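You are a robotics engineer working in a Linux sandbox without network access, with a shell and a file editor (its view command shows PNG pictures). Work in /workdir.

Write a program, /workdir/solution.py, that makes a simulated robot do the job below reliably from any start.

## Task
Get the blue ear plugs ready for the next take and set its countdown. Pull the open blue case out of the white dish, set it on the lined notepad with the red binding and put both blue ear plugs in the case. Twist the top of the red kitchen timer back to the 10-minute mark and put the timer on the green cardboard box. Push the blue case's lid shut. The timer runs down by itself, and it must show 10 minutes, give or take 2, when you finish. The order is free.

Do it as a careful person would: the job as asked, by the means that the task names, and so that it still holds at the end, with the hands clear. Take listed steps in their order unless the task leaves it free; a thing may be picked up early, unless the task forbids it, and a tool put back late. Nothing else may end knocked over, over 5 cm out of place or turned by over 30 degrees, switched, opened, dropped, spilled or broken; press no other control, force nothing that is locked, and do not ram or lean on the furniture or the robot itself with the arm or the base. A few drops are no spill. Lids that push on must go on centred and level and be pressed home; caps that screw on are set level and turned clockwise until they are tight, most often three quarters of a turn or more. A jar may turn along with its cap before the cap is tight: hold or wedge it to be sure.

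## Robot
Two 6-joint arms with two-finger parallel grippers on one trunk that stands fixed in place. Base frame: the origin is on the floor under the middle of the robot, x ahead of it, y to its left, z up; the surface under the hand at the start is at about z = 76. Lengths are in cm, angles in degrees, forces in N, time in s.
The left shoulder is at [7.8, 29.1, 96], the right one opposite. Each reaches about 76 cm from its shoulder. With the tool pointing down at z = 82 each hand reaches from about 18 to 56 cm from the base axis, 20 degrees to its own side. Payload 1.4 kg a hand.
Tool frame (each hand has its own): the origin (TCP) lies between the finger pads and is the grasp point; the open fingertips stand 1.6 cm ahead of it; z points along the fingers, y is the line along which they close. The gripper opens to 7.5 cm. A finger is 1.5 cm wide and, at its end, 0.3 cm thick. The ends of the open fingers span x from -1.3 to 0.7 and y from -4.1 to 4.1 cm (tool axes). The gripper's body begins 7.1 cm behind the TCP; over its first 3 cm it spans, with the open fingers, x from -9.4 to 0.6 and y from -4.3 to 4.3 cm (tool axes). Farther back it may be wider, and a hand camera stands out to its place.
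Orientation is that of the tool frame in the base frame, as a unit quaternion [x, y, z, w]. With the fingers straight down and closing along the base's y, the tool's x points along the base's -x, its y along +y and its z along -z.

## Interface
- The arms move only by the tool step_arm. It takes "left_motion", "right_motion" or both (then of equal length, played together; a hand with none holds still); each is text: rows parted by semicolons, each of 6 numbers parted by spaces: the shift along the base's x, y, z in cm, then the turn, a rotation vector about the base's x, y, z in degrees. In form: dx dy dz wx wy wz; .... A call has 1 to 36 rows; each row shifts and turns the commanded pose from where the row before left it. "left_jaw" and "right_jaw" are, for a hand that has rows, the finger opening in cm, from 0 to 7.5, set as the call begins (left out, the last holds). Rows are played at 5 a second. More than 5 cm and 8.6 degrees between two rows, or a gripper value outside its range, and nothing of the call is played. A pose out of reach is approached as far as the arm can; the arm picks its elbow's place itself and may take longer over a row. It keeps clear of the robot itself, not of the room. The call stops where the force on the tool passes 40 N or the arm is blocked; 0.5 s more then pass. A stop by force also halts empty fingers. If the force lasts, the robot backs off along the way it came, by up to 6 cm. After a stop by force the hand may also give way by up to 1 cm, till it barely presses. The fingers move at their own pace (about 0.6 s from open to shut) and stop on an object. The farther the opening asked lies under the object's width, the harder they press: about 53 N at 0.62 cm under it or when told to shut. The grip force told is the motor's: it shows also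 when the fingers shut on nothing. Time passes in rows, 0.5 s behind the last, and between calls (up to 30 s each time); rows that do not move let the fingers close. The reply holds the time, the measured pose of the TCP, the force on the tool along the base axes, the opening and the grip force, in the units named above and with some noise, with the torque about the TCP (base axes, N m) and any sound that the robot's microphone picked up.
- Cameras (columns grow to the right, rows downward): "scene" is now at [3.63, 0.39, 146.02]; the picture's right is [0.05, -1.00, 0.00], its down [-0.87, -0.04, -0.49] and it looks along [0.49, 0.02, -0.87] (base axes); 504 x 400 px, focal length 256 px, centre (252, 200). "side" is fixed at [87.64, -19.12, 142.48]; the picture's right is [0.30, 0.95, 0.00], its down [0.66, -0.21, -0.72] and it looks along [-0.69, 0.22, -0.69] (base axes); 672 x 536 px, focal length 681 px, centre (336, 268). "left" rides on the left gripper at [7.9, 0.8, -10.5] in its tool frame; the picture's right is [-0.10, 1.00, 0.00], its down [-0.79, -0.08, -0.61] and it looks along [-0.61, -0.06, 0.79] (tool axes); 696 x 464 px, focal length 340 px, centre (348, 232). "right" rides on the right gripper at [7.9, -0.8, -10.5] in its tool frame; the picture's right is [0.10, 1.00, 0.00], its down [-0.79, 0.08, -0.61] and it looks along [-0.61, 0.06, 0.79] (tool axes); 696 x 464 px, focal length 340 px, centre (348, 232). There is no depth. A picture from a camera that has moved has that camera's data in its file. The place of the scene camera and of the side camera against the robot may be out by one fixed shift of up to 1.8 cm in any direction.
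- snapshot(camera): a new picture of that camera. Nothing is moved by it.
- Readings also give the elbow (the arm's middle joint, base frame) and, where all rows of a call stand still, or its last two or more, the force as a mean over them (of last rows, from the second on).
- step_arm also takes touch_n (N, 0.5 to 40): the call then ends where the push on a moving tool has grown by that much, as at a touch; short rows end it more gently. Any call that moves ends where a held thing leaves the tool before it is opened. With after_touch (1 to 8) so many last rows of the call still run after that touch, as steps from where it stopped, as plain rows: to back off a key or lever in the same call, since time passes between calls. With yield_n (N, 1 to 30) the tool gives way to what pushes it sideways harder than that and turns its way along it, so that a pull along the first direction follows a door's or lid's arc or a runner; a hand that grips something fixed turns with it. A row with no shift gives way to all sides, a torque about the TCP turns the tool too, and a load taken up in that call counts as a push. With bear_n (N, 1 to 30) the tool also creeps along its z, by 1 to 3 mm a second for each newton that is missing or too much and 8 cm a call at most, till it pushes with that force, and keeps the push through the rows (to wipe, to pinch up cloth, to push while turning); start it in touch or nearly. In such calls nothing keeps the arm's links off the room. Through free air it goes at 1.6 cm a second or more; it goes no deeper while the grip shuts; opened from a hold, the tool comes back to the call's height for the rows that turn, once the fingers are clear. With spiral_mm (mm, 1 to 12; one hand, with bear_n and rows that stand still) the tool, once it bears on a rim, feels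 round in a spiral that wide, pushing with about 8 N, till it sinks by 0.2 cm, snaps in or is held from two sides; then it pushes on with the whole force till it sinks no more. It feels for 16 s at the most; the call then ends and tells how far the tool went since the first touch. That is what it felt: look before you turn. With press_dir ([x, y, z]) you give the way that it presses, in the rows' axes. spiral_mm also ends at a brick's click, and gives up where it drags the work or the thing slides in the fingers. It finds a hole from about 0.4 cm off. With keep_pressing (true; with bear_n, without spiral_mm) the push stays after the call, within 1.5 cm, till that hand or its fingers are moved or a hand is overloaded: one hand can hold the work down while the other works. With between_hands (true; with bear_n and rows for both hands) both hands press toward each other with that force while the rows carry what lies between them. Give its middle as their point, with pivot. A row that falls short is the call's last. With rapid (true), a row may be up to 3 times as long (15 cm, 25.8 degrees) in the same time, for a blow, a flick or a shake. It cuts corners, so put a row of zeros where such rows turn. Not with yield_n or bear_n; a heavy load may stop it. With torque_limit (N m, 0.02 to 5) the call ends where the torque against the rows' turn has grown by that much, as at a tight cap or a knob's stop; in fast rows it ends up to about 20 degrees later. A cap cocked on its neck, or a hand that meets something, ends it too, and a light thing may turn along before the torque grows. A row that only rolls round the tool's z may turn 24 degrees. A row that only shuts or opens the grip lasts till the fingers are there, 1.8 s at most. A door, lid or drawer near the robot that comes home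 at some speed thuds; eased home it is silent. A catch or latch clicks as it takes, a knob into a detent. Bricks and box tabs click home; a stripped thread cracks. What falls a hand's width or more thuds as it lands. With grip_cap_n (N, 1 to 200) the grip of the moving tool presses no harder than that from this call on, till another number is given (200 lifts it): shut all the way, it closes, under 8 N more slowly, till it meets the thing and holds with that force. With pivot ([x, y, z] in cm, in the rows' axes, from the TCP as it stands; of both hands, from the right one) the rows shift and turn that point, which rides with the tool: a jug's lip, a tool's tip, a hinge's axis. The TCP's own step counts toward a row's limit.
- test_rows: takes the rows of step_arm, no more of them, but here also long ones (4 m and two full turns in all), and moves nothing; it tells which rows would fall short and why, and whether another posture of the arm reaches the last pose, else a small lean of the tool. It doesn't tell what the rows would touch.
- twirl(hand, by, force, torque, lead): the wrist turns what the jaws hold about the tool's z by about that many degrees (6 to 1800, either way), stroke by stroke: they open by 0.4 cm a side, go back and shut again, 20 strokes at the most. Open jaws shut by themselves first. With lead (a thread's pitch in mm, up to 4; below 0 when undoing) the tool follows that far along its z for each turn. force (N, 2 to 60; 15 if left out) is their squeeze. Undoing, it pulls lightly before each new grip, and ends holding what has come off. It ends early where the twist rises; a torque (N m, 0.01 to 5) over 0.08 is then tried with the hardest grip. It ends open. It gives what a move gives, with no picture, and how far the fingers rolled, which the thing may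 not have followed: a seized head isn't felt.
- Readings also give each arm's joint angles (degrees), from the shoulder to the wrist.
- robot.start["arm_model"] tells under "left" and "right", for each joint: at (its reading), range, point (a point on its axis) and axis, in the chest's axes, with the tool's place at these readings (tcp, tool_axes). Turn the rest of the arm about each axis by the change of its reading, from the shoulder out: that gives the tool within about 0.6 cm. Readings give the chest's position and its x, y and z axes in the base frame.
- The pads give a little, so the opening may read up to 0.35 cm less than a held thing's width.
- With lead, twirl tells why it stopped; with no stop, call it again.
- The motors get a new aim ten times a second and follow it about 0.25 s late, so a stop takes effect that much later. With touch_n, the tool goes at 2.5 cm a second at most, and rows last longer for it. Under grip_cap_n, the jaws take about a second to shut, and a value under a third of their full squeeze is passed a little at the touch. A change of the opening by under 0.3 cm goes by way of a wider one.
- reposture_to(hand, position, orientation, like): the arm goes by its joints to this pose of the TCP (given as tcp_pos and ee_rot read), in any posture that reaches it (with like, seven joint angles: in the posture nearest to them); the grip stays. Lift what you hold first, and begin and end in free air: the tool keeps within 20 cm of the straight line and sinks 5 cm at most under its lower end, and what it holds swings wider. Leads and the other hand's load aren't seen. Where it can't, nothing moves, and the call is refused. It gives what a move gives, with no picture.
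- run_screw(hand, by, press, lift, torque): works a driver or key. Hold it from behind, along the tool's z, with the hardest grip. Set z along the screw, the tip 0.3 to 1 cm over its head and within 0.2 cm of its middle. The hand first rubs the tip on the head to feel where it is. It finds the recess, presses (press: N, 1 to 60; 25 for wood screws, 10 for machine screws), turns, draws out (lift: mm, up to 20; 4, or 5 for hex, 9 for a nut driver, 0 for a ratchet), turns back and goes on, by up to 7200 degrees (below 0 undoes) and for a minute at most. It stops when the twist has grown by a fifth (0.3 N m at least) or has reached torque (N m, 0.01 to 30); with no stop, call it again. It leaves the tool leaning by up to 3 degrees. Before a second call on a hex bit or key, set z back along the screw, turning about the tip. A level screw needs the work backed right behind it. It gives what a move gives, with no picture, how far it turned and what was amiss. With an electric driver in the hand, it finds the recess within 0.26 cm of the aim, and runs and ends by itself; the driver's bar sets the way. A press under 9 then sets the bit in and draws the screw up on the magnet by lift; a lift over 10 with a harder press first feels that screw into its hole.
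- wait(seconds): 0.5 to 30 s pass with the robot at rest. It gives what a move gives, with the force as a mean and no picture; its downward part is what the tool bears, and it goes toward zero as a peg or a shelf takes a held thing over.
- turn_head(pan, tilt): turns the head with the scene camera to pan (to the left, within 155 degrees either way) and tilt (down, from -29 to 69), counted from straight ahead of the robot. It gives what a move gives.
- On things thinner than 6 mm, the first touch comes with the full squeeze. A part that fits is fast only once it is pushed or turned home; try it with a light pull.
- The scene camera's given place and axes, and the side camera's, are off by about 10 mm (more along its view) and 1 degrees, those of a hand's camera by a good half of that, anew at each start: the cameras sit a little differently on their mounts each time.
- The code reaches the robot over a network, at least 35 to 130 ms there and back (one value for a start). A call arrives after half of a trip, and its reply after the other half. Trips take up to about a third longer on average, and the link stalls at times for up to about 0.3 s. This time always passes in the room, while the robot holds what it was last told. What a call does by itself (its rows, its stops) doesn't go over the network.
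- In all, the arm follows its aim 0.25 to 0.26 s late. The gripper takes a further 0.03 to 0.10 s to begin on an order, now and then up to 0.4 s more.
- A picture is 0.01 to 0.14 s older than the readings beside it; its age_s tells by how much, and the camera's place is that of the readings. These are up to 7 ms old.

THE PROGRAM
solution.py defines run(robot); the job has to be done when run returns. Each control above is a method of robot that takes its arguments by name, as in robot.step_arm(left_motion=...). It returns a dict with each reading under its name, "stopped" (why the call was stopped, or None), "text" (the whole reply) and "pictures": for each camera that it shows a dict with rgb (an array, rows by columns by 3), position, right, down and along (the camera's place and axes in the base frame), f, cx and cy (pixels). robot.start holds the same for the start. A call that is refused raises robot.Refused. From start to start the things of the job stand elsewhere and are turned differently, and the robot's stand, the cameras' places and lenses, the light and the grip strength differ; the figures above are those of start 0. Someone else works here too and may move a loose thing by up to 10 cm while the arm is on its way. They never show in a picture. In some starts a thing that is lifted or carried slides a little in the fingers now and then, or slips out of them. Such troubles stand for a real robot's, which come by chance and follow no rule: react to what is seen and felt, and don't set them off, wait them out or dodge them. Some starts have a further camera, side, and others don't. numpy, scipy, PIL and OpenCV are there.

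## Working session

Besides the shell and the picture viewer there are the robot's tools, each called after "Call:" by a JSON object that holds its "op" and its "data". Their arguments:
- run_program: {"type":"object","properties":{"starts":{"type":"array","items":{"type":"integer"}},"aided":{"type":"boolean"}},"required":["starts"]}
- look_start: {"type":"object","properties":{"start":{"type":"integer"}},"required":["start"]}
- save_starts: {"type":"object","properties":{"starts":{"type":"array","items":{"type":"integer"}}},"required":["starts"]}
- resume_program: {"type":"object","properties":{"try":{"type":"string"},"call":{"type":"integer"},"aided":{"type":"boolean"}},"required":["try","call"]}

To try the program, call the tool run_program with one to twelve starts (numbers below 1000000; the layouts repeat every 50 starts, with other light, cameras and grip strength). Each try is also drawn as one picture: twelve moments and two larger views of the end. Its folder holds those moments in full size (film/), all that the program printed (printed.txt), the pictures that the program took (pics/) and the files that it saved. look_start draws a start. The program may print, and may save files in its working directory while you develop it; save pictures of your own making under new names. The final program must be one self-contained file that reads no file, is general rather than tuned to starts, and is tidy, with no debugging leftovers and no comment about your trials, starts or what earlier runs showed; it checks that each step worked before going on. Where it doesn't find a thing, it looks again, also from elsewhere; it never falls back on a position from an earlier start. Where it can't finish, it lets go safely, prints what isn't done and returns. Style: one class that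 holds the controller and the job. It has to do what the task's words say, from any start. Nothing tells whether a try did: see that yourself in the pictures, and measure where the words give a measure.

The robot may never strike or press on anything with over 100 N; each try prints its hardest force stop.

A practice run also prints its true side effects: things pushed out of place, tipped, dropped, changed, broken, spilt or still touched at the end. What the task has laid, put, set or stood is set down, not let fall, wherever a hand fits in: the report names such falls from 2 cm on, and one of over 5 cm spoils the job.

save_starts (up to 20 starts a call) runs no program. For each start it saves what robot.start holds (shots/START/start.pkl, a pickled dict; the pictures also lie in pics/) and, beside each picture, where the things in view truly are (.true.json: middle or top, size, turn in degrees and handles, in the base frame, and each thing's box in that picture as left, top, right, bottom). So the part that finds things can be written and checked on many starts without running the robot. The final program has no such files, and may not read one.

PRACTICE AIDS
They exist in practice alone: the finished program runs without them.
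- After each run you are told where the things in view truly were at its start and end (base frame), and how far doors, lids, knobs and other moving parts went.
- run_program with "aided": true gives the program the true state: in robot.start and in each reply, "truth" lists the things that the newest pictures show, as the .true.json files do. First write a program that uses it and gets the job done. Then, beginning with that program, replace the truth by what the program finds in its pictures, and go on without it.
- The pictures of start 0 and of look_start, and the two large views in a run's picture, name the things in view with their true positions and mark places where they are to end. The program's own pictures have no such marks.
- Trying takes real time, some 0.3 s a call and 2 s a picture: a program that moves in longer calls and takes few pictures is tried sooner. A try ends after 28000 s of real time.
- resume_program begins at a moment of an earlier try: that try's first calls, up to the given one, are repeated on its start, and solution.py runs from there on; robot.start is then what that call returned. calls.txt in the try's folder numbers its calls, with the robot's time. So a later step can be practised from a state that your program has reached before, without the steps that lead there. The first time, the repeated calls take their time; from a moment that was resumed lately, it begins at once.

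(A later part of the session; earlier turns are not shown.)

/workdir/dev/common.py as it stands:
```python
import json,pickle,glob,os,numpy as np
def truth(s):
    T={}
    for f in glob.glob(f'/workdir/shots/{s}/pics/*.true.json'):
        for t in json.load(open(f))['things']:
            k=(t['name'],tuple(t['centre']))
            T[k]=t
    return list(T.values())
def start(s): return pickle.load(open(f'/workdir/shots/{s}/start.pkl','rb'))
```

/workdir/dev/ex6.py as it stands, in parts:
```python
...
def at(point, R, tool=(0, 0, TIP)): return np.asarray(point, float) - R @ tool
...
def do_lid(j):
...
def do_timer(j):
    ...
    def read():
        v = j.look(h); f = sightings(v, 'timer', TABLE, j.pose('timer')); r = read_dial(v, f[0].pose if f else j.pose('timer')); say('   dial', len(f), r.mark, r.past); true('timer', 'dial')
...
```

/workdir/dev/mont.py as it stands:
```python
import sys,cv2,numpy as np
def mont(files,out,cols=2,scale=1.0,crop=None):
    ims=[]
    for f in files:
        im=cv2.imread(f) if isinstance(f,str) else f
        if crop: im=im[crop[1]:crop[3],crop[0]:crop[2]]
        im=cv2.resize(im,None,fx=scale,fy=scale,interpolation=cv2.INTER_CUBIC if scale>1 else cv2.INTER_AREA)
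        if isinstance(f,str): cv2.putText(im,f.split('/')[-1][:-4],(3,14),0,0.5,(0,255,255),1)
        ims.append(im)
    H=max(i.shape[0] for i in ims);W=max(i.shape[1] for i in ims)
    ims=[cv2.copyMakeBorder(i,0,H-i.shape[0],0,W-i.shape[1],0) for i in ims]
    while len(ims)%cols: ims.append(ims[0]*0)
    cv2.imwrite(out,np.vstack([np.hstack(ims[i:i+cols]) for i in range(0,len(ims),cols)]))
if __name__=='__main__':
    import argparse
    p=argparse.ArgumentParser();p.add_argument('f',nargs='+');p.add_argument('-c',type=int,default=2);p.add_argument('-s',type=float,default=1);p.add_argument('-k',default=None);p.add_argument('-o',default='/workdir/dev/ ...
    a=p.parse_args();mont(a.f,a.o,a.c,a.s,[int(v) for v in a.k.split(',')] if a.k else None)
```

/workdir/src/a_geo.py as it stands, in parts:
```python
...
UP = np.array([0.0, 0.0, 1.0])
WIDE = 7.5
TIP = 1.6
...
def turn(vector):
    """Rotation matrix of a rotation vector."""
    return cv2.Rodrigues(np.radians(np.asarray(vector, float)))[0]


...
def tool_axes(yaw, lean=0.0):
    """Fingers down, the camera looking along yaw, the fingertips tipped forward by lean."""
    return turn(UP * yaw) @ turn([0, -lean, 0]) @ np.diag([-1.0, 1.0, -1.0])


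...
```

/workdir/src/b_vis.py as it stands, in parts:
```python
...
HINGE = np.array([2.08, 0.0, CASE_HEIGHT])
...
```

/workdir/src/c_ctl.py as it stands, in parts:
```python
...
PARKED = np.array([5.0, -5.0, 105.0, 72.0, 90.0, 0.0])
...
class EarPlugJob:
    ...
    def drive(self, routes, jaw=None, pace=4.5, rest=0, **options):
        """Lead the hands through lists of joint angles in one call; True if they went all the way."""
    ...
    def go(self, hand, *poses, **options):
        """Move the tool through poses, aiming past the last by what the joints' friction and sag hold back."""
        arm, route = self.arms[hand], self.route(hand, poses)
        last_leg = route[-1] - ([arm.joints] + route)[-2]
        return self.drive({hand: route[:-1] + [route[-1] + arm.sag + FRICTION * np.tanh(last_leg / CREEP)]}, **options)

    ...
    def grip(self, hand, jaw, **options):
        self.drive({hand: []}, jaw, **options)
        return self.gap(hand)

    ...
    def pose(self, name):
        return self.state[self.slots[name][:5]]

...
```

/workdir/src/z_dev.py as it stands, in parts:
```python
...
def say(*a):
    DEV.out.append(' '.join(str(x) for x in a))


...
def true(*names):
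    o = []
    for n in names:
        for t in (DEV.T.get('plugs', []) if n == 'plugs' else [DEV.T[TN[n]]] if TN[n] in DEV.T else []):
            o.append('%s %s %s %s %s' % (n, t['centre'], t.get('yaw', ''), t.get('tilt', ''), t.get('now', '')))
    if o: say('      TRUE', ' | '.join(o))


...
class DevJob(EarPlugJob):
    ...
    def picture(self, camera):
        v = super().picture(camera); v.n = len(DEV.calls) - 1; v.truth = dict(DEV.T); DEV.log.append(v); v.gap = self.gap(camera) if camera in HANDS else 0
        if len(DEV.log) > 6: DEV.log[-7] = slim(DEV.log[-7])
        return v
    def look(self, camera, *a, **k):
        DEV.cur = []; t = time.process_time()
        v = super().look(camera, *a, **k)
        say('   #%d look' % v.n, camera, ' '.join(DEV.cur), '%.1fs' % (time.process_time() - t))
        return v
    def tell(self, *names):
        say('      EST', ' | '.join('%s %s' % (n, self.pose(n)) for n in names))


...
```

```bash
cd /workdir && cat src/c_ctl.py; cat src/z_dev.py; cat dev/mk.sh; cat dev/o.sh
```

```text
# ---------------------------------------------------------------- the controller and the job

PARKED = np.array([5.0, -5.0, 105.0, 72.0, 90.0, 0.0])
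FRICTION = np.array([0.15, 0.66, 0.28, 0.2, 0.16, 0.25])
CREEP = np.array([0.15, 0.13, 0.25, 0.3, 0.15, 0.12])
SCENE_SPREAD = np.array([1.2, 1.2, 1.8, 0.8, 0.8, 0.8])


class EarPlugJob:
    """Drives the robot through the job. A step that can't be finished raises RuntimeError."""

    def __init__(self, robot):
        self.robot = robot
        self.reply = robot.start
        self.arms = {hand: self.describe_arm(hand) for hand in HANDS}
        spreads = dict(left=ARM_SPREAD, right=ARM_SPREAD, scene=SCENE_SPREAD, **{name: np.ones(6) for name in KINDS})
        ends = np.cumsum([len(spread) for spread in spreads.values()])
        self.slots = {name: np.arange(end - len(spreads[name]), end) for name, end in zip(spreads, ends)}
        self.state = np.zeros(ends[-1])
        self.doubt = np.diag(np.concatenate(list(spreads.values())) ** 2)
        self.levels = {name: TABLE for name in KINDS} | {'case': TABLE + DISH_FLOOR}
        self.known = set()
        self.held = None

    def describe_arm(self, hand):
        model = self.reply['arm_model'][hand]
        chest = np.array(self.reply['chest position'])
        at, ranges, points, axes = (np.array(model[key], float)[JOINTS] for key in ('at', 'range', 'point', 'axis'))
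        arm = SimpleNamespace(at=at, ranges=ranges, points=points + chest, tcp=model['tcp'] + chest,
                              axes=axes / np.linalg.norm(axes, axis=1, keepdims=True),
                              tool=Rotation.from_matrix(np.transpose(model['tool_axes'])).as_matrix(), sag=np.zeros(6))
        arm.joints = arm.aim = inverse(arm, *self.reading(hand), at)
        return arm

    # ------------------------------------------------------------ moving

    def reading(self, hand):
        return np.array(self.reply[hand + '_tcp_pos']), Rotation.from_quat(self.reply[hand + '_ee_rot']).as_matrix()

    def gap(self, hand):
        return self.reply[hand + '_finger_gap']

    def errors(self, hand):
        return self.state[self.slots[hand]]

    def tool(self, hand):
        """Where the tool truly is: its place and its axes."""
        return forward(self.arms[hand], self.arms[hand].joints, self.errors(hand))[:2]

    def posture(self, hand, place, axes, margin=2.5):
        """Joint angles that truly bring the tool to a pose, or None if it is out of reach."""
        arm = self.arms[hand]
        joints = inverse(arm, place, axes, errors=self.errors(hand))
        if joints is None:
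            return None
        joints = wrap(joints)
        return joints if (abs(joints - arm.ranges.mean(1)) < np.diff(arm.ranges)[:, 0] / 2 - margin).all() else None

    def take(self, reply):
        """Keep a reply's readings. The play of a joint that has moved is no longer known."""
        self.reply = reply
        for hand, arm in self.arms.items():
            before, arm.joints = arm.joints, inverse(arm, *self.reading(hand), arm.joints)
            kept = np.ones(len(self.state))
            play = self.slots[hand][-6:]
            kept[play] = np.exp(-np.sqrt(abs(arm.joints - before) / 40))
            self.state *= kept
            self.doubt *= np.outer(kept, kept)
            self.doubt[play, play] += (1 - kept[play] ** 2) * PLAY ** 2

    def drive(self, routes, jaw=None, pace=4.5, rest=0, **options):
        """Lead the hands through lists of joint angles in one call; True if they went all the way."""
        paths = {}
        for hand, route in routes.items():
            arm = self.arms[hand]
            path = [arm.aim]
            for joints in route:
                poses = [forward(arm, between)[:2] for between in np.linspace(path[-1], joints, 9)]
                rows = max(max(np.linalg.norm(b[0] - a[0]) / pace, np.linalg.norm(turn_between(a[1], b[1])) / 8)
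                           for a, b in zip(poses, poses[1:]))
                path.extend(np.linspace(path[-1], joints, int(8 * rows) + 2)[1:])
            paths[hand] = path
        length = max(max(map(len, paths.values())) + rest, 2)
        paths = {hand: path + path[-1:] * (length - len(path)) for hand, path in paths.items()}
        return all(self.play({hand: path[first:first + 37] for hand, path in paths.items()}, jaw, options)
                   for first in range(0, length - 1, 36))

    def play(self, paths, jaw, options):
        call = dict(options)
        for hand, path in paths.items():
            poses = [forward(self.arms[hand], joints)[:2] for joints in path]
            rows = [np.r_[b[0] - a[0], turn_between(a[1], b[1])] for a, b in zip(poses, poses[1:])]
            call[hand + '_motion'] = '; '.join(' '.join(f'{value:.4f}' for value in row) for row in rows)
            if jaw is not None:
                call[hand + '_jaw'] = float(np.clip(jaw, 0, WIDE))
        self.take(self.robot.step_arm(**call))
        whole = not self.reply['stopped'] and 'out of reach' not in self.reply['text']
        for hand, path in paths.items():
            self.arms[hand].aim = path[-1] if whole else self.aim_after_stop(hand, path)
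        return whole

    def aim_after_stop(self, hand, path):
        arm = self.arms[hand]
        line = np.vstack([np.linspace(a, b, 12) for a, b in zip(path, path[1:])])
        place, axes = self.reading(hand)
        poses = [forward(arm, joints)[:2] for joints in line]
        misses = [np.hypot(np.linalg.norm(p - place), np.linalg.norm(turn_between(a, axes)) / 8) for p, a in poses]
        return line[np.argmin(misses)] if min(misses) < 1.0 else arm.joints

    def route(self, hand, poses):
        route = [self.posture(hand, *pose) for pose in poses]
        if any(joints is None for joints in route):
            raise RuntimeError(f'the {hand} hand cannot reach that far')
        return route

    def go(self, hand, *poses, **options):
        """Move the tool through poses, aiming past the last by what the joints' friction and sag hold back."""
        arm, route = self.arms[hand], self.route(hand, poses)
        last_leg = route[-1] - ([arm.joints] + route)[-2]
        return self.drive({hand: route[:-1] + [route[-1] + arm.sag + FRICTION * np.tanh(last_leg / CREEP)]}, **options)

    def settle(self, hand, place, axes, tolerance=0.1, tries=5, **options):
        """Close in on a nearby pose; True if the tool got there."""
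        arm = self.arms[hand]
        for _ in range(tries):
            if not self.go(hand, (place, axes), pace=1.0, **options):
                return False
            arm.sag = np.clip(arm.sag + 0.2 * (self.posture(hand, place, axes) - arm.joints), -0.6, 0.6)
            now, now_axes = self.tool(hand)
            say('      settle', now - place)  #DEV
            if (abs(now - place) < tolerance).all():
                return True
            axes = turn(0.3 * turn_between(now_axes, axes)) @ now_axes
        return False

    def grip(self, hand, jaw, **options):
        self.drive({hand: []}, jaw, **options)
        return self.gap(hand)

    # ------------------------------------------------------------ seeing

    def pose(self, name):
        return self.state[self.slots[name][:5]]

    def calibrate_camera(self, hand):
        """Find how a hand's camera sits against its fingers, which have to be open."""
        view = open_picture(self.robot.snapshot(camera=hand)['pictures'][hand])
        place, axes = self.reading(hand)
        view.place, view.axes = (view.place - place) @ axes, axes.T @ view.axes
        self.arms[hand].mount = locate_camera(view, self.gap(hand))

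    def put_camera(self, view, errors):
        if view.camera == 'scene':
            view.place, view.axes = view.told[0] + errors[:3], turn(errors[3:]) @ view.told[1]
        else:
            arm = self.arms[view.camera]
            place, axes = forward(arm, view.joints, errors)[:2]
            view.place, view.axes = place + axes @ arm.mount[0], axes @ arm.mount[1]

    def picture(self, camera):
        """A new picture, with the camera where it truly is and the robot masked out."""
        view = open_picture(self.robot.snapshot(camera=camera)['pictures'][camera])
        view.camera, view.told = camera, (view.place, view.axes)
        view.joints = self.arms[camera].joints if camera in HANDS else None
        self.put_camera(view, self.errors(camera))
        ball = lathe([(2.5, -4.0), (4.6, 0.0), (2.5, 4.0)], 8)
        for hand, arm in self.arms.items():
            place, axes, points, _ = forward(arm, arm.joints, self.errors(hand))
            parts = gripper_parts(self.gap(hand))
            if hand != camera:
                paint(view, view.hidden, [np.vstack([ball + a, ball + b]) for a, b in zip(points, points[1:])
                                          if min((np.array([a, b]) - view.place) @ view.axes[:, 2]) > 5])
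                parts.append(block([0, 10], [-2.5, 2.5], [-9.5, -13.5]))
            paint(view, view.hidden, [part @ axes.T + place for part in parts])
        view.hidden = cv2.dilate(view.hidden, np.ones((7, 7), np.uint8))
        return view

    def look(self, camera, names=('notepad', 'box', 'timer', 'dish', 'case')):
        """Take a picture and learn from the standing things in it; view.found tells which were seen."""
        view = self.picture(camera)
        view.found = {}
        for name in names:
            if name != self.held:
                fits = sightings(view, name, self.levels[name], self.pose(name) if name in self.known else None)
                if fits:
                    view.found[name] = fits[0]
                    self.learn(view, fits[0])
        return view

    def renew(self, name, pose):
        """Forget where a thing was and start again from this pose."""
        slot = self.slots[name]
        self.state[slot] = np.r_[pose[:2], self.levels[name], pose[3:], 0.0]
        self.doubt[slot, :] = self.doubt[:, slot] = 0.0
        self.doubt[slot, slot] = np.array([5, 5, 0.04, 60, KINDS[name].bend_spread, 0.4]) ** 2
        self.known.add(name)

    def learn(self, view, fit):
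        """Kalman update from one outline. A thing that is too far from where it was has been moved."""
        slot = self.slots[fit.name]
        both = np.r_[self.slots[view.camera], slot]
        paper = paper_edge(view, fit.pose) if fit.name == 'notepad' else np.zeros((0, 2))

        def misfit(values):
            self.put_camera(view, values[:-6])
            errors = off_outline(view, fit.blob.edge, shape(fit.name, values[-6:-1])) - values[-1]
            return np.r_[errors, off_outline(view, paper, placed([SHEET], values[-6:-1]))] if len(paper) else errors

        if fit.name not in self.known:
            self.renew(fit.name, fit.pose)
        self.state[slot[5]] = self.doubt[slot[5], :] = self.doubt[:, slot[5]] = 0.0
        self.doubt[slot, slot] += np.array([0.02, 0.02, 0.0, 0.3, KINDS[fit.name].bend_spread / 4, 0.4]) ** 2
        for _ in range(2):
            mean, information = self.state[both], np.linalg.inv(self.doubt[np.ix_(both, both)])
            first = np.r_[mean[:-6], fit.pose, 0.0]
            first[-3] = mean[-3] + wrap(first[-3] - mean[-3], 180 if fit.name == 'box' else 360)
            weight = min(fit.blob.length / 6, 15 if len(paper) == 0 else 25) / (len(fit.blob.edge) + len(paper))
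            values, total = robust_fit(misfit, first, mean, information, (2, 1, 0.7, 0.7), weight)
            fit.surprise = (values - mean) @ information @ (values - mean)
            self.trace(view, fit)  #DEV
            if fit.surprise < 25:
                break
            self.renew(fit.name, fit.pose)
        gain = self.doubt[:, both] @ information
        self.state += gain @ (values - mean)
        self.doubt += gain @ (np.linalg.inv(total) - self.doubt[np.ix_(both, both)]) @ gain.T
        self.put_camera(view, self.errors(view.camera))

    # ---- development helpers
    def trace(self, view, fit):
        DEV.cur.append('%s%s(%.0f)' % ('!' if fit.surprise > 25 else '', fit.name[:3], fit.surprise))


import pickle, time, builtins
np.set_printoptions(precision=2, suppress=True, linewidth=200)
DEV = SimpleNamespace(cur=[], log=[], moves=[], T={}, out=[], calls=[])
TN = {'notepad': 'test log pad', 'box': 'large ear plug box', 'timer': 'kitchen timer', 'dish': 'drying dish', 'case': 'ear plug case', 'lid': 'ear plug case lid', 'dial': 'dial'}


def say(*a):
    DEV.out.append(' '.join(str(x) for x in a))


def note(r):
    pl = [t for t in r.get('truth', []) if t['name'] == 'two-flange ear plug']
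    pl = [t for t in pl if t['centre'][0] < 70]
    for t in r.get('truth', []):
        if t['centre'][0] < 74 or 'case' not in t['name']: DEV.T[t['name']] = t
    if pl: DEV.T['plugs'] = pl


def true(*names):
    o = []
    for n in names:
        for t in (DEV.T.get('plugs', []) if n == 'plugs' else [DEV.T[TN[n]]] if TN[n] in DEV.T else []):
            o.append('%s %s %s %s %s' % (n, t['centre'], t.get('yaw', ''), t.get('tilt', ''), t.get('now', '')))
    if o: say('      TRUE', ' | '.join(o))


class Tap:
    def __init__(s, robot): s._r = robot; s.start = robot.start; s.Refused = robot.Refused; note(robot.start); DEV.calls.append(('start', {}, robot.start))
    def __getattr__(s, n):
        def f(**k):
            r = getattr(s._r, n)(**k); note(r)
            DEV.calls.append((n, k, {a: ({c: {x: y for x, y in p.items() if x != 'rgb'} for c, p in b.items()} if a == 'pictures' else b) for a, b in r.items()}))
            return r
        return f


class DevJob(EarPlugJob):
    def play(self, paths, jaw, options):
        before = {h: self.arms[h].joints for h in paths}
        ok = super().play(paths, jaw, options); r = self.reply
        extra = {k: v for k, v in r.items() if not (k.startswith(('left_', 'right_', 'chest', 'head', 'left joints', 'right joints')) or k in ('stopped', 'text', 'time', 'truth', 'pictures'))}
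        for h in paths:
            a = self.arms[h]; DEV.moves.append((h, before[h], np.array(paths[h]), a.aim, a.joints, ok, r[h + '_force']))
            p, R = self.tool(h)
            say('#%d t=%.1f' % (len(DEV.calls) - 1, r['time']), h[0], p, 'y%.0f l%.0f' % (yaw_of(np.cross(R[:, 1], UP)), np.degrees(np.arcsin(-R[2, 0]))), 'e', self.reading(h)[0] - forward(a, a.aim)[0],
                'F', r[h + '_force'], 'gap', r[h + '_finger_gap'], r[h + '_grip_force'], (r['stopped'] or '')[:70], extra or '')
        return ok
    def picture(self, camera):
        v = super().picture(camera); v.n = len(DEV.calls) - 1; v.truth = dict(DEV.T); DEV.log.append(v); v.gap = self.gap(camera) if camera in HANDS else 0
        if len(DEV.log) > 6: DEV.log[-7] = slim(DEV.log[-7])
        return v
    def look(self, camera, *a, **k):
        DEV.cur = []; t = time.process_time()
        v = super().look(camera, *a, **k)
        say('   #%d look' % v.n, camera, ' '.join(DEV.cur), '%.1fs' % (time.process_time() - t))
        return v
    def tell(self, *names):
        say('      EST', ' | '.join('%s %s' % (n, self.pose(n)) for n in names))


def slim(v):
    return SimpleNamespace(**{k: x for k, x in vars(v).items() if k not in ('rgb', 'masks', 'hidden', 'blobs')})


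def run(robot):
    job = DevJob(Tap(robot))
    try:
        experiment(job)
    except BaseException:
        import traceback; say(traceback.format_exc()); raise
    finally:
        open('out.txt', 'w').write('\n'.join(DEV.out) + '\n')
        pickle.dump(dict(views=[slim(v) for v in DEV.log], moves=DEV.moves, state=job.state, arms=job.arms, slots=job.slots, calls=DEV.calls), open('log.pkl', 'wb'))


#!/bin/bash
cd /workdir; cat src/a_geo.py src/b_vis.py src/c_ctl.py $(ls src/d_*.py 2>/dev/null) src/z_dev.py "$@" > solution.py; python3 -m py_compile solution.py && echo built
#!/bin/bash
sed 's/  */ /g; s/\b0\././g; s/np.float64//g; s/\[ /[/g; s/ \]/]/g; s/,//g' /workdir/runs/$1*/out.txt | cut -c1-${2:-170}
```

```bash
cd /workdir && cat dev/ex6.py; cat dev/lib.py; cat dev/see.py
```

```text
def survey(j):
    j.take(j.robot.turn_head(pan=0, tilt=58))
    j.drive({h: [PARKED] for h in HANDS}, WIDE, rest=1)
    for h in HANDS: j.calibrate_camera(h)
    j.look('scene')
    for h in HANDS: j.look(h)

def at(point, R, tool=(0, 0, TIP)): return np.asarray(point, float) - R @ tool
def hover(p, R, h): d = UP - R[:, 2]; return p + h * d / np.linalg.norm(d), R

def do_case(j):
    h = 'left'; R = tool_axes(-10, 22); g = lambda: at(j.pose('case')[:3] + 0.6 * UP, R)
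    j.go(h, hover(g(), R, 8), jaw=5.4); j.look(h)
    j.go(h, (g() + 2 * UP, R), pace=2); j.look(h); j.tell('case')
    j.settle(h, g(), R, 0.15); j.look(h)
    j.grip(h, 0, grip_cap_n=15); j.picture(h); true('case', 'lid'); j.held = 'case'
    p = j.tool(h)[0]; off = p - j.pose('case')[:3]
    j.go(h, (p + 2.8 * UP, R), pace=1.5); j.look(h); true('case', 'lid')
    t = j.pose('notepad')[:3] + PAD_HEIGHT * UP + off
    j.go(h, (t + 2.8 * UP, R), pace=2.5); j.look(h); true('case', 'lid')
    t = j.pose('notepad')[:3] + PAD_HEIGHT * UP + off
    j.go(h, (t - 0.4 * UP, R), pace=0.7); say('down', j.tool(h)[0] - t); j.picture(h); true('case', 'lid')
    j.go(h, j.tool(h), jaw=5.4); j.held = None; j.levels['case'] = TABLE + PAD_HEIGHT; j.known.discard('case')
    j.go(h, hover(j.tool(h)[0], R, 8), pace=2); j.look(h); true('case', 'lid'); j.tell('case')

def do_plug(j, c, yaw, side):
    h = 'left'; y = -20 + wrap(yaw + 20, 180); R = tool_axes(y); pose = np.r_[c[:2], TABLE, yaw, 0]
    for up in (5, 3.5):
        j.go(h, (at(np.r_[pose[:2], TABLE + up], R), R), jaw=3.2 if up == 5 else None); v = j.look(h)
        pose = min(sightings(v, 'plug', TABLE), key=lambda f: apart(f.pose, pose)).pose; say('plug', pose)
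        R = tool_axes(y + wrap(pose[3] - y, 180))
    g = at(np.r_[pose[:2], TABLE + 0.15] + 0.1 * heading(pose[3]), R, (-0.16, 0, TIP))
    j.settle(h, g, R, 0.12); j.picture(h); true('plugs')
    j.grip(h, 0, grip_cap_n=6); j.picture(h); true('plugs')
    j.go(h, (g + 7 * UP, R), pace=2); j.picture(h); true('plugs')
    R = tool_axes(0)
    t = lambda up: at(j.pose('case')[:3] + [0, 0.5 * side, up], R, (-0.16, 0, TIP))
    j.go(h, (t(6.5), R)); j.look(h)
    j.settle(h, t(2.6), R, 0.15); j.look(h); j.tell('case')
    j.settle(h, t(1.2), R, 0.12, 2); j.picture(h); true('plugs', 'case')
    j.grip(h, 1.45); j.picture(h); true('plugs', 'case')
    j.go(h, (t(2.6), R), pace=1); j.picture(h)
    j.go(h, (t(7) + [3, 0, 0], R), jaw=WIDE); j.look(h); true('plugs', 'case')
    j.go(h, (t(2.5) + [4, 0, 0], R)); j.look(h)
    j.go(h, (t(8) + [3, 0, 0], R))

def do_lid(j):
    h = 'left'; R = tool_axes(0); c = j.pose('case').copy(); S = turn(UP * c[3])
    def tip(u, z): return at(c[:3] + S @ [u, 0, z], R, (-0.85, 0, TIP)), R
    j.go(h, tip(6.0, 8), tip(6.0, 4.0), jaw=0.8, pace=2); j.picture(h)
    for u, z in ((4.5, 4.0), (3.5, 4.2), (2.5, 4.4), (1.5, 4.4), (0.3, 4.2), (-0.8, 3.3), (-1.3, 2.4), (-1.3, 1.8), (-1.3, 1.0), (-1.3, 0.2)):
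        j.go(h, tip(u, z), pace=0.6); j.picture(h); true('case', 'lid')
    j.go(h, tip(-2, 7), pace=1.5); j.grip(h, WIDE); j.picture(h); true('case', 'lid', 'plugs')
    j.drive({h: [PARKED]})

def do_timer(j):
    h = 'right'; R = tool_axes(0, 22); g = lambda: at(j.pose('timer')[:3] + 4.0 * UP, R)
    j.go(h, hover(g(), R, 9)); j.look(h)
    def read():
        v = j.look(h); f = sightings(v, 'timer', TABLE, j.pose('timer')); r = read_dial(v, f[0].pose if f else j.pose('timer')); say('   dial', len(f), r.mark, r.past); true('timer', 'dial')
    for lean, press, y0, y1 in ((22, 2.5, -15, 15), (22, 2.5, 15, -15), (0, 2.5, -15, 15), (0, 1.2, 15, -15), (22, 'b', -15, 15), (0, 'b', 15, -15)):
        say('TEST', lean, press, y0, y1)
        R = tool_axes(y0, lean); j.go(h, hover(g(), R, 3), pace=2); j.look(h)
        j.settle(h, g(), R, 0.15); j.grip(h, 0, grip_cap_n=35); read()
        if press == 'b':
            j.go(h, *[(at(j.pose('timer')[:3] + 4.0 * UP, tool_axes(y, lean)), tool_axes(y, lean)) for y in [y0] * 5 + list(np.linspace(y0, y1, 9))], bear_n=15, press_dir=[0, 0, -1]); read()
            j.arms[h].aim = j.arms[h].joints
        else:
            j.go(h, (g() - press * UP, R), pace=1); true('timer', 'dial')
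            j.go(h, *[(at(j.pose('timer')[:3] + (4.0 - press) * UP, tool_axes(y, lean)), tool_axes(y, lean)) for y in np.linspace(y0, y1, 9)]); read()
        j.go(h, j.tool(h)); j.grip(h, WIDE); read()
    j.go(h, hover(g(), R, 6))

def experiment(j):
    P = DEV.T['plugs']
    survey(j); do_case(j)
    for t, side in zip(P, (1, -1)): do_plug(j, t['centre'], t['yaw'], side)
    do_lid(j); do_timer(j)
import sys,time,pickle,json,glob
from common import *
from mont import mont
for f in ('a_geo','b_vis'): exec(compile(open(f'/workdir/src/{f}.py').read(),f'/workdir/src/{f}.py','exec'))
np.set_printoptions(precision=2,suppress=True,linewidth=200)
def draw(v,im,parts,col=(0,255,255),k=1,o=(0,0)):
    for P in parts:
        cv2.polylines(im,[cv2.convexHull(np.round((((project(v,P)-o)+0.5)*k-0.5)*16).astype(np.int32))],True,col,1,cv2.LINE_AA,4)
TN={'notepad':'test log pad','box':'large ear plug box','timer':'kitchen timer','dish':'drying dish','case':'ear plug case','plug':'two-flange ear plug'}

def load(run):
    """log of a run, with files attached to the views"""
    d=glob.glob(f'/workdir/runs/{run}*')[0] if not run.startswith('/') else run
    if os.path.isdir(f'/workdir/runs/{run}'): d=f'/workdir/runs/{run}'
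    L=pickle.load(open(d+'/log.pkl','rb'))
    fs=sorted(f for f in glob.glob(d+'/pics/*.png') if not f.split('/')[-1].startswith('000'))
    snaps=[i for i,c in enumerate(L['calls']) if c[0]=='snapshot']
    fs=fs[len(fs)-len(snaps):]
    L['files']=dict(zip(snaps,fs))
    for v in L['views']: v.file=L['files'][v.n]
    L['by']={v.n:v for v in L['views']}
    return L
def full(v):
    rgb=cv2.imread(v.file)[...,::-1]
    w=open_picture(dict(rgb=rgb,right=v.axes[:,0],down=v.axes[:,1],along=v.axes[:,2],position=v.place,f=v.focal,cx=v.centre[0]+.5,cy=v.centre[1]+.5))
    for k,x in vars(v).items(): setattr(w,k,x)
    w.raw=rgb
    return w
def crop(v,pt,half,k,parts=(),cols=((0,255,255),(0,0,255),(0,255,0),(255,0,255))):
    c=np.round(project(v,np.array(pt,float))).astype(int) if len(pt)==3 else np.array(pt,int)
    im=cv2.copyMakeBorder(cv2.imread(v.file),400,400,400,400,0)
    c=np.clip(c,-100,[790,560]);o=c-half
    im=im[o[1]+400:o[1]+400+2*half,o[0]+400:o[0]+400+2*half]
    im=cv2.resize(im,None,fx=k,fy=k,interpolation=cv2.INTER_CUBIC)
    for P,col in zip(parts,cols*3): draw(v,im,P,col,k,o)
    cv2.putText(im,'#%d'%v.n,(3,14),0,0.5,(0,255,255),1)
    return im
from lib import *
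# see.py run cols scale crop n n n
L=load(sys.argv[1]);k=[int(x) for x in sys.argv[4].split(',')] if ',' in sys.argv[4] else None;s=float(sys.argv[3]);ims=[]
for n in map(int,sys.argv[5:]):
    im=cv2.imread(L['files'][n])
    if k: im=im[k[1]:k[3],k[0]:k[2]]
    im=cv2.resize(im,None,fx=s,fy=s,interpolation=cv2.INTER_CUBIC if s>1 else cv2.INTER_AREA);cv2.putText(im,'#%d'%n,(3,14),0,0.5,(0,255,255),1);ims.append(im)
mont(ims,'m.png',int(sys.argv[2]))
```

```bash
cd /workdir && dev/o.sh 012 200 | sed -n 1,140p; ls runs/012_start22; cat runs/012_start22/calls.txt | head -80 | cut -c1-100
```

```text
#2 t=3.1 l [29.94 27.95 99.38] y-5 l8 e [.17 .03 -.18] F [3.3 -1.1 1.3] gap 7.5 .0 
#2 t=3.1 r [29.71 -28.12 99.59] y5 l7 e [-.07 -.2 .03] F [3.5 .7 2.0] gap 7.5 .0 
 #5 look scene not(1) box(0) tim(0) dis(0) cas(0) .2s
 #6 look left not(3) box(1) .1s
 #7 look right not(2) tim(2) cas(7) .3s
#8 t=7.1 l [47.05 13.62 86.64] y-10 l22 e [-.37 .14 .22] F [-7.6 3.8 .2] gap 5.4 .1 
 #9 look left dis(5) cas(2) .2s
#10 t=8.7 l [48.54 13.56 80.97] y-10 l22 e [.29 -.23 .73] F [.8 -1.3 2.0] gap 5.4 .1 
 #11 look left cas(9) .1s
 EST case [48.94 13.71 76.8 178.31 120.24]
#12 t=10.1 l [48.33 13.82 79.] y-10 l22 e [.22 -.19 .75] F [1.5 -1.2 1.4] gap 5.4 .1 
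 settle [-.02 .01 .12]
 #13 look left dis(0) cas(1) .2s
#14 t=12.4 l [48.19 13.9 78.72] y-10 l22 e [.1 -.09 .52] F [-1.1 -.3 .3] gap 3.72 15.3 
 TRUE case [50.0 14.1 77.6] -89.0 0 | lid [46.7 14.0 80.1] 120.0
#16 t=13.7 l [47.97 13.91 81.38] y-10 l22 e [-.44 .14 -.76] F [-1.5 .6 -3.4] gap 3.72 15.5 
 #17 look left dis(4) .1s
 TRUE case [49.7 14.2 80.1] -89.0 0 | lid [46.5 14.1 82.6] 120.0
#18 t=16.0 l [34.26 6.24 81.35] y-10 l22 e [-.11 .15 -.38] F [5.4 -4.2 -1.9] gap 3.72 15.4 
 #19 look left not(5) box(0) tim(2) dis(2) .3s
 TRUE case [36.1 6.5 79.8] -89.0 1 | lid [32.8 6.4 82.3] 120.1
#20 t=18.1 l [34.41 6.35 78.5] y-10 l22 e [.25 -.07 .77] F [-3.6 2.0 5.1] gap 3.72 15.5 
down [.03 .14 -.15]
 TRUE case [36.2 6.3 77.5] -89.0 0 | lid [32.9 6.3 80.0] 120.1
#22 t=19.5 l [34.39 6.36 78.54] y-10 l22 e [-.04 .02 .06] F [-.9 .9 -.4] gap 5.43 .1 
#23 t=21.1 l [32.89 6.81 86.34] y-10 l22 e [-.08 .4 -.57] F [1.0 .8 -2.2] gap 5.43 .0 
 #24 look left not(1) box(0) tim(0) dis(2) cas(0) .3s
 TRUE case [36.2 6.3 77.5] -89.0 0 | lid [32.9 6.3 80.0] 120.1
 EST case [35.04 6.05 76.68 179.4 119.79]
#25 t=23.5 l [35.02 26.11 82.54] y-50 l-0 e [.19 .03 .26] F [.8 -1.2 .1] gap 3.33 .0 
 #26 look left cas(2) .2s
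plug [33.83 25.88 75.92 128.92 -4.09]
#27 t=25.1 l [33.8 25.86 81.14] y-51 l0 e [-.07 .11 -.14] F [5.6 -.4 -1.5] gap 3.29 .1 
 #28 look left .1s
plug [33.81 25.75 75.91 128.79 -3.68]
#29 t=26.9 l [33.52 25.96 77.77] y-51 l-0 e [.18 -.14 .42] F [.4 .9 2.2] gap 3.29 .1 
 settle [-.12 . .02]
#30 t=27.6 l [33.48 25.99 77.61] y-51 l-0 e [-.17 .01 .09] F [-3.6 .7 .8] gap 3.29 .1 
 settle [-.17 .04 -.14]
#31 t=28.4 l [33.69 25.92 77.82] y-51 l-0 e [-.14 . -.01] F [-2.3 .7 .7] gap 3.29 .0 
 settle [.04 -.03 .07]
 TRUE plugs [35.0 26.0 76.6] 130.0 7 | plugs [22.1 15.2 76.6] 173.0 7 
#33 t=32.1 l [33.72 26. 77.82] y-51 l-0 e [-.11 .08 -.01] F [-1.5 -.7 .0] gap .72 17.8 
 TRUE plugs [35.0 26.0 76.6] 130.0 8 | plugs [22.1 15.2 76.6] 173.0 7 
#35 t=33.6 l [33.59 25.97 84.76] y-51 l0 e [-.29 .13 -.41] F [.1 .2 -2.6] gap .87 8.1 
 TRUE plugs [34.8 26.1 83.5] 130.0 8 | plugs [22.1 15.2 76.6] 173.0 7 
#37 t=35.8 l [34.84 6.58 84.75] y-0 l-0 e [.01 .19 .27] F [-6.4 4.9 -.5] gap .87 8.2 
 #38 look left not(0) box(0) tim(1) dis(1) cas(0) .3s
#39 t=37.8 l [34.86 6.39 80.84] y-0 l-0 e [.08 -.25 .49] F [3.2 -1.6 1.3] gap .87 7.6 
 settle [-.07 -.1 -.04]
 #40 look left not(1) box(1) cas(0) .3s
 EST case [35.08 6. 76.68 180.04 120.12]
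#41 t=39.3 l [34.93 6.52 79.31] y0 l0 e [.12 -.22 .35] F [4.3 -2.1 -.1] gap .87 8.1 
 settle [.01 .02 -.17]
#42 t=40.3 l [34.83 6.47 79.37] y-0 l-0 e [-.28 .09 -.56] F [7.5 -3.7 -3.2] gap .87 8.2 
 settle [-.09 -.03 -.1]
 TRUE plugs [36.2 6.8 77.9] -179.0 8 | plugs [22.1 15.2 76.6] 173.0 7 | case [36.2 6.3 77.5] -89.0 0 
#44 t=41.4 l [34.87 6.5 79.36] y0 l-0 e [-.24 .13 -.57] F [-.1 -.3 -1.6] gap 1.46 .0 
 TRUE plugs [36.2 7.0 77.4] 168.0 29 | plugs [22.1 15.2 76.6] 173.0 7 | case [36.3 6.8 77.5] -93.0 0 
#46 t=42.4 l [34.87 6.58 80.8] y0 l-0 e [-.37 .2 -.68] F [-.4 -.7 -1.5] gap 1.46 .1 
#48 t=43.5 l [37.85 6.61 85.32] y-0 l0 e [-.15 -.02 .31] F [-5.9 3.2 -.9] gap 7.49 .1 
 #49 look left not(4) box(0) cas(1) .3s
 TRUE plugs [36.2 7.1 77.4] 169.0 19 | plugs [22.1 15.2 76.6] 173.0 7 | case [36.3 6.8 77.5] -93.0 0 
#50 t=44.8 l [38.92 6.55 80.89] y-0 l0 e [.1 -.28 .62] F [-.2 -1.2 1.6] gap 7.49 .1 
 #51 look left not(0) box(1) cas(7) .3s
#52 t=46.1 l [37.88 6.78 86.3] y0 l0 e [-.15 .32 -.6] F [2.4 -2.0 -2.0] gap 7.49 .2 
#53 t=47.8 l [22.25 15.13 82.7] y-7 l0 e [.09 -. -.08] F [4.5 -1.3 -.3] gap 5.28 .1 
 #54 look left tim(0) .1s
plug [20.84 14.91 75.94 172.89 -4.46]
#55 t=49.0 l [20.82 14.94 81.01] y-7 l-0 e [.2 -.05 .18] F [2.0 -2.5 -.4] gap 3.5 .0 
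 #56 look left not(0) tim(3) .2s
plug [20.86 14.93 75.93 172.52 -2.99]
#57 t=50.8 l [20.6 14.99 77.7] y-7 l-0 e [.23 -.15 .22] F [-1.7 .2 1.9] gap 3.19 .1 
 settle [-. .03 -.05]
 TRUE plugs [36.2 7.1 77.4] 169.0 19 | plugs [22.1 15.2 76.6] 173.0 7 
#59 t=53.1 l [20.4 15.02 77.53] y-7 l-0 e [.03 -.13 .05] F [-3.6 1.8 1.8] gap .55 37.3 
 TRUE plugs [36.2 7.1 77.4] 169.0 19 | plugs [22.0 15.2 76.6] 172.0 8 
#61 t=54.9 l [20.67 14.98 84.79] y-8 l0 e [-.19 .11 -.31] F [.4 -1.2 -1.2] gap .86 9.2 
 TRUE plugs [36.2 7.1 77.4] 169.0 19 | plugs [22.2 15.1 83.8] 172.0 8 
#63 t=56.5 l [34.83 5.55 84.82] y-0 l-0 e [-.09 -.13 .26] F [-6.4 4.1 .6] gap .86 9.1 
 #64 look left not(1) box(1) tim(2) dis(1) cas(5) .3s
#65 t=58.5 l [34.86 5.65 80.97] y-0 l0 e [.13 -.21 .53] F [.0 -.6 2.0] gap .86 9.3 
 settle [.03 . .08]
 #66 look left not(0) box(1) dis(0) cas(12) .3s
 EST case [35. 6.27 76.7 179.27 120.03]
#67 t=59.9 l [34.91 5.81 79.53] y-0 l0 e [.19 -.19 .48] F [3.2 -3.6 .1] gap .86 9.5 
 settle [.07 .04 .02]
 TRUE plugs [36.2 7.1 77.4] 169.0 19 | plugs [36.6 6.2 78.5] 179.0 8 | case [36.3 6.8 77.5] -93.0 0 
#69 t=61.0 l [34.94 5.87 79.6] y-0 l0 e [.22 -.13 .55] F [.4 -2.1 2.5] gap 1.46 .2 
 TRUE plugs [36.2 7.1 77.4] 174.0 20 | plugs [36.5 6.0 77.7] -180.0 30 | case [36.2 6.4 77.5] -92.0 0 
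#71 t=62.3 l [34.78 5.89 80.83] y0 l-0 e [-.27 .37 -.67] F [4.8 -3.7 -2.7] gap 1.46 .1 
#73 t=63.9 l [37.77 5.94 85.31] y0 l0 e [-.17 -.03 .3] F [-5.0 2.5 -.4] gap 7.5 .1 
 #74 look left not(1) box(0) tim(0) cas(10) .2s
 TRUE plugs [36.1 7.1 77.4] 174.0 19 | plugs [36.5 6.1 77.7] -179.0 29 | case [36.1 6.4 77.5] -92.0 0 
#75 t=65.2 l [38.76 5.64 80.93] y0 l0 e [.06 -.32 .63] F [.7 -.1 1.9] gap 7.5 .1 
 #76 look left not(0) box(0) cas(6) .3s
#77 t=66.8 l [37.94 5.83 86.33] y-0 l-0 e [.05 .38 -.62] F [.7 1.2 -1.5] gap 7.5 .1 
#78 t=69.4 l [28.06 6.39 82.24] y-0 l-0 e [.11 -.1 .33] F [-3.0 4.0 .7] gap 3.9 .0 
#80 t=71.2 l [29.58 6.38 82.26] y-0 l-0 e [-.08 -.02 .15] F [1.4 -2.3 -.2] gap .97 8.6 
 TRUE case [36.6 6.4 77.5] -93.0 0 | lid [33.3 6.6 80.0] 120.2
#82 t=72.3 l [30.53 6.28 82.47] y-0 l0 e [-.11 -.07 .17] F [-5.1 2.6 .1] gap .95 7.5 
 TRUE case [37.5 6.3 77.7] -93.0 4 | lid [34.3 6.4 80.3] 124.8
#84 t=73.4 l [31.56 6.25 82.6] y-0 l-0 e [-.08 -.08 .1] F [-4.6 2.5 .4] gap .95 7.9 
 TRUE case [38.5 6.2 77.7] -93.0 5 | lid [35.3 6.4 80.4] 126.0
#86 t=74.5 l [32.47 6.33 82.61] y-0 l-0 e [-.18 . .13] F [-4.6 2.4 -.6] gap .95 8.5 
 TRUE case [39.4 6.3 77.7] -93.0 6 | lid [36.2 6.5 80.4] 126.0
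#88 t=75.8 l [33.74 6.35 82.42] y-0 l-0 e [-.12 .04 .15] F [-6.8 4.7 .5] gap .95 7.9 
 TRUE case [40.7 6.4 77.6] -93.0 4 | lid [37.4 6.5 80.2] 124.1
#90 t=77.1 l [34.78 6.25 81.8] y0 l-0 e [-.29 .05 .45] F [-3.7 2.4 1.7] gap .95 8.5 
 TRUE case [42.3 6.3 77.5] -92.0 1 | lid [38.7 6.4 79.8] 128.4
#92 t=78.1 l [35.36 6.19 80.82] y0 l-0 e [-.22 .02 .38] F [-3.8 1.2 1.4] gap .95 8.2 
 TRUE case [43.5 6.3 77.2] -91.0 11 | lid [39.8 6.4 79.3] 157.0
#94 t=79.2 l [35.36 6.06 80.08] y-0 l0 e [.18 -.18 .44] F [-.6 -.3 2.0] gap .95 7.6 
 TRUE case [43.7 6.3 76.8] -91.0 0 | lid [39.9 6.4 78.6] 146.4
#96 t=80.3 l [35.45 6.1 79.54] y0 l0 e [.11 -.13 .62] F [-1.2 .0 1.4] gap .95 8.3 
 TRUE case [44.1 6.3 76.8] -91.0 0 | lid [40.1 6.3 78.3] 153.7
#98 t=81.4 l [35.31 6.18 78.52] y0 l-0 e [.15 -.06 .47] F [-3.2 2.2 1.7] gap .93 7.3 
 TRUE case [44.3 6.3 76.9] -91.0 3 | lid [40.1 6.4 77.8] 164.7
#100 t=83.2 l [36.05 6.23 85.13] y-0 l-0 e [-.32 .12 -.79] F [.4 -.4 -2.2] gap .93 7.6 
#101 t=84.4 l [36.14 6.19 85.23] y-0 l-0 e [-.23 .08 -.69] F [2.5 -2.6 -1.2] gap 7.5 .0 
 TRUE case [44.9 6.3 76.8] -91.0 0 | lid [40.8 6.4 77.7] 170.0 | plugs [44.7 7.0 76.7] 176.0 19 | plugs [45.2 6.1 76.7] -173.0 19 
#103 t=86.5 l [28.86 27.6 99.19] y-3 l4 e [.24 -.2 -.03] F [5.1 -2.2 2.4] gap 7.5 .1 
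#104 t=88.3 r [32.13 -10.25 90.31] y0 l22 e [-.05 .07 .56] F [-1.8 -2.7 .5] gap 7.5 .1 
 #105 look right not(1) box(1) tim(2) dis(2) .3s
TEST 22 2.5 -15 15
#106 t=90.0 r [33.58 -10. 84.35] y-15 l22 e [.1 .3 .5] F [-1.4 1.6 3.4] gap 7.5 .1 
 #107 look right box(2) tim(1) .1s
#108 t=91.4 r [34.19 -10.24 81.39] y-15 l22 e [.28 .24 .47] F [.2 .0 1.9] gap 7.5 .1 
 settle [.12 -.06 -.02]
#109 t=92.6 r [34.16 -10.27 81.35] y-15 l22 e [.25 .21 .43] F [-1.7 -1.3 1.6] gap 6.1 32.1 
 #110 look right tim(1) .2s
 dial 1 179.0 5.833333333333334
 TRUE timer [36.0 -10.1 77.7] -90.0 0 | dial [36.0 -10.1 80.8] 95.0
#111 t=94.0 r [34.13 -10.08 81.14] y-15 l22 e [.39 .2 2.69] F [-3.7 -1.8 18.2] gap 6.1 32.0 
 TRUE timer [36.0 -10.1 77.7] -90.0 0 | dial [36.0 -10.1 80.8] 94.9
#112 t=96.5 r [35.2 -9.92 81.13] y15 l25 e [1.09 .56 1.99] F [-1.2 .6 12.2] gap 6.1 32.3 
 #113 look right tim(18) .2s
 dial 1 194.5 3.416666666666666
 TRUE timer [37.1 -9.6 77.7] -75.0 0 | dial [37.1 -9.6 80.8] 80.5
#114 t=97.5 r [34.76 -10.2 81.09] y15 l24 e [.08 -.01 .16] F [1.6 2.0 1.2] gap 6.1 32.4 
calls.txt
film
film.png
log.pkl
out.txt
pics
printed.txt
solution.py
1 1.1 s turn_head
2 3.1 s step_arm
3 3.2 s snapshot
4 3.9 s snapshot
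5 4.4 s snapshot
6 4.6 s snapshot
7 4.8 s snapshot
8 7.1 s step_arm
9 7.2 s snapshot
10 8.7 s step_arm
11 8.8 s snapshot
12 10.1 s step_arm
13 10.2 s snapshot
14 12.4 s step_arm
15 12.4 s snapshot
16 13.7 s step_arm
17 13.8 s snapshot
18 16.0 s step_arm
19 16.1 s snapshot
20 18.1 s step_arm
21 18.2 s snapshot
22 19.5 s step_arm
23 21.1 s step_arm
24 21.2 s snapshot
25 23.5 s step_arm
26 23.6 s snapshot
27 25.1 s step_arm
28 25.1 s snapshot
29 26.9 s step_arm
30 27.6 s step_arm
31 28.4 s step_arm
32 28.5 s snapshot
33 32.1 s step_arm
34 32.1 s snapshot
35 33.6 s step_arm
36 33.6 s snapshot
37 35.8 s step_arm
38 35.8 s snapshot
39 37.8 s step_arm
40 37.9 s snapshot
41 39.3 s step_arm
42 40.3 s step_arm
43 40.3 s snapshot
44 41.4 s step_arm
45 41.4 s snapshot
46 42.4 s step_arm
47 42.5 s snapshot
48 43.5 s step_arm
49 43.6 s snapshot
50 44.8 s step_arm
51 44.9 s snapshot
52 46.1 s step_arm
53 47.8 s step_arm
54 47.9 s snapshot
55 49.0 s step_arm
56 49.1 s snapshot
57 50.8 s step_arm
58 50.8 s snapshot
59 53.1 s step_arm
60 53.2 s snapshot
61 54.9 s step_arm
62 54.9 s snapshot
63 56.5 s step_arm
64 56.6 s snapshot
65 58.5 s step_arm
66 58.6 s snapshot
67 59.9 s step_arm
68 60.0 s snapshot
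69 61.0 s step_arm
70 61.0 s snapshot
71 62.3 s step_arm
72 62.4 s snapshot
73 63.9 s step_arm
74 64.0 s snapshot
75 65.2 s step_arm
76 65.5 s snapshot
77 66.8 s step_arm
78 69.4 s step_arm
79 69.4 s snapshot
80 71.2 s step_arm
```

View /workdir/start0/pics/000_side.png

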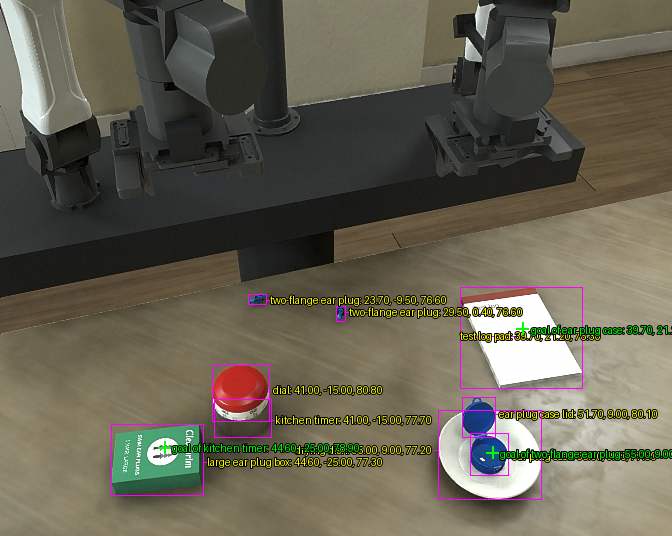

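```bash
cd /workdir && python3 - <<'E'
s=open('dev/ex6.py').read()
a=s.index('def do_lid'); b=s.index('def do_timer')
s=s[:a]+'''def do_lid(j):
    h = 'left'; c = j.pose('case').copy(); R = tool_axes(c[3] + 90)
    j.go(h, (at(c[:3] + 8 * UP, R), R), jaw=0, grip_cap_n=20); j.look(h); j.tell('case')
    c = j.pose('case').copy(); S = turn(UP * c[3])
    def tip(p): return at(c[:3] + S @ p, R, (-0.16, 0, TIP)), R
    def arc(a): return HINGE + (turn([0, a, 0]) @ [-4.4, 0, 0.25] + [0.45, 0, -1.0] if a >= 90 else turn([0, a, 0]) @ [-3.2, 0, 0.47] + [0.3, 0, 0])
    j.go(h, tip([6.0, 0, 8]), tip([6.0, 0, 4.0]), pace=2); j.picture(h)
    for a in (120, 110, 100, 90, 75, 60, 45, 30, 15, 0):
        j.go(h, tip(arc(a)), pace=0.5); j.picture(h); true('case', 'lid')
    for d in (0.5, 1.0, 1.5, 2.0, 2.5, 3.0):
        j.go(h, tip(arc(0) - d * UP), pace=0.5); true('case', 'lid'); say(j.reply['text'][-200:])
    j.picture(h)
    j.go(h, tip([-1, 0, 5]), pace=1.5); j.grip(h, WIDE); j.picture(h); true('case', 'lid', 'plugs')
    j.drive({h: [PARKED]})

'''+s[b:]
s=s.replace('do_lid(j); do_timer(j)','do_lid(j)')
open('dev/ex7.py','w').write(s)
E
dev/mk.sh dev/ex7.py
```

```text
built
```

Call:
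{"op": "run_program", "data": {"starts": [22], "aided": true}}

```text
start 22: the program ran to its end; ended at 96 s after 113 calls; force stops 0; side effects: none; picture: runs/013_start22/film.png
truly, at the start (base frame, cm): ear plug case middle [50.0, 14.0, 77.6], turned -90.0 degrees; test log pad middle [36.3, 6.3, 76.3], turned 179.0 degrees; two-flange ear plug middle [35.0, 26.0, 76.6], turned 130.0 degrees; two-flange ear plug middle [22.1, 15.2, 76.6], turned 173.0 degrees; dial middle [36.0, -10.0, 80.8], turned to 104.2 degrees (shut 0.0, open 355.0); kitchen timer middle [36.0, -10.0, 77.7], turned -90.0 degrees; large ear plug box middle [51.3, -14.4, 77.3], turned -167.0 degrees; ear plug case lid middle [46.7, 14.0, 80.1], turned to 120.0 degrees (shut 0.0, open 170.0); drying dish middle [50.0, 14.0, 77.2], turned -90.0 degrees; table tripod middle [50.1, -37.7, 94.2], turned -90.0 degrees; pocket camera middle [50.0, -40.1, 109.4], turned -112.0 degrees; camera swivel arm middle [50.6, -38.5, 114.3], turned to -0.0 degrees (shut -90.0, open 90.0); camera head middle [50.3, -39.5, 114.6], turned to -0.0 degrees (shut -45.0, open 45.0); mobile phone middle [45.3, -45.4, 108.4], turned -112.0 degrees; camera cable middle [61.4, -33.1, 89.2]; right mouse button middle [64.8, -20.4, 78.5], slid to -0.0 (shut 0.0, open 0.1)
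truly, at the end (base frame, cm): ear plug case middle [45.8, 6.8, 76.8], turned -89.0 degrees; test log pad middle [36.3, 6.3, 76.3], turned 179.0 degrees; two-flange ear plug middle [45.8, 7.1, 76.7], turned 173.0 degrees; two-flange ear plug middle [46.0, 6.0, 76.7], turned -169.0 degrees; dial middle [36.0, -10.0, 80.8], turned to 94.7 degrees (shut 0.0, open 355.0); kitchen timer middle [36.0, -10.0, 77.7], turned -90.0 degrees; large ear plug box middle [51.3, -14.4, 77.3], turned -167.0 degrees; ear plug case lid middle [42.5, 6.7, 79.3], turned to 118.7 degrees (shut 0.0, open 170.0); table tripod middle [50.1, -37.7, 94.2], turned -90.0 degrees; camera swivel arm middle [50.6, -38.5, 114.3], turned to -0.0 degrees (shut -90.0, open 90.0); camera head middle [50.3, -39.5, 114.6], turned to -0.0 degrees (shut -45.0, open 45.0); drying dish middle [50.0, 14.0, 77.2], turned -90.0 degrees; camera cable middle [61.4, -33.1, 89.2]; laptop power plug middle [66.3, -26.8, 83.8], turned -154.0 degrees; right mouse button middle [64.8, -20.4, 78.5], slid to -0.0 (shut 0.0, open 0.1); mouse wheel middle [65.5, -21.6, 78.4], turned to -0.0 degrees (shut 0.0, open 360.0)
truly, parts that move: dial turns from 0 (shut) to 355 (open) degrees: 104.2 at the start, 94.7 to 104.2 on the way, 94.7 at the end; ear plug case lid turns from 0 (shut) to 170 (open) degrees: 120 at the start, 118.7 to 120.2 on the way, 118.7 at the end; camera swivel arm turns from -90 (shut) to 90 (open) degrees: -0 at the start, -0 to -0 on the way, -0 at the end; camera head turns from -45 (shut) to 45 (open) degrees: -0 at the start, -0 to -0 on the way, -0 at the end; right mouse button slides from 0 (shut) to 1 (open) mm: -0 at the start, -0 to -0 on the way, -0 at the end; mouse wheel turns from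 0 (shut) to 360 (open) degrees: -0 at the start, -0 to -0 on the way, -0 at the end; ear plug case lid turns from 0 (shut) to 170 (open) degrees: 120 at the start, 120 to 120 on the way, 120 at the end; ear plug case lid turns from 0 (shut) to 170 (open) degrees: 26 at the start, 26 to 26 on the way, 26 at the end
```

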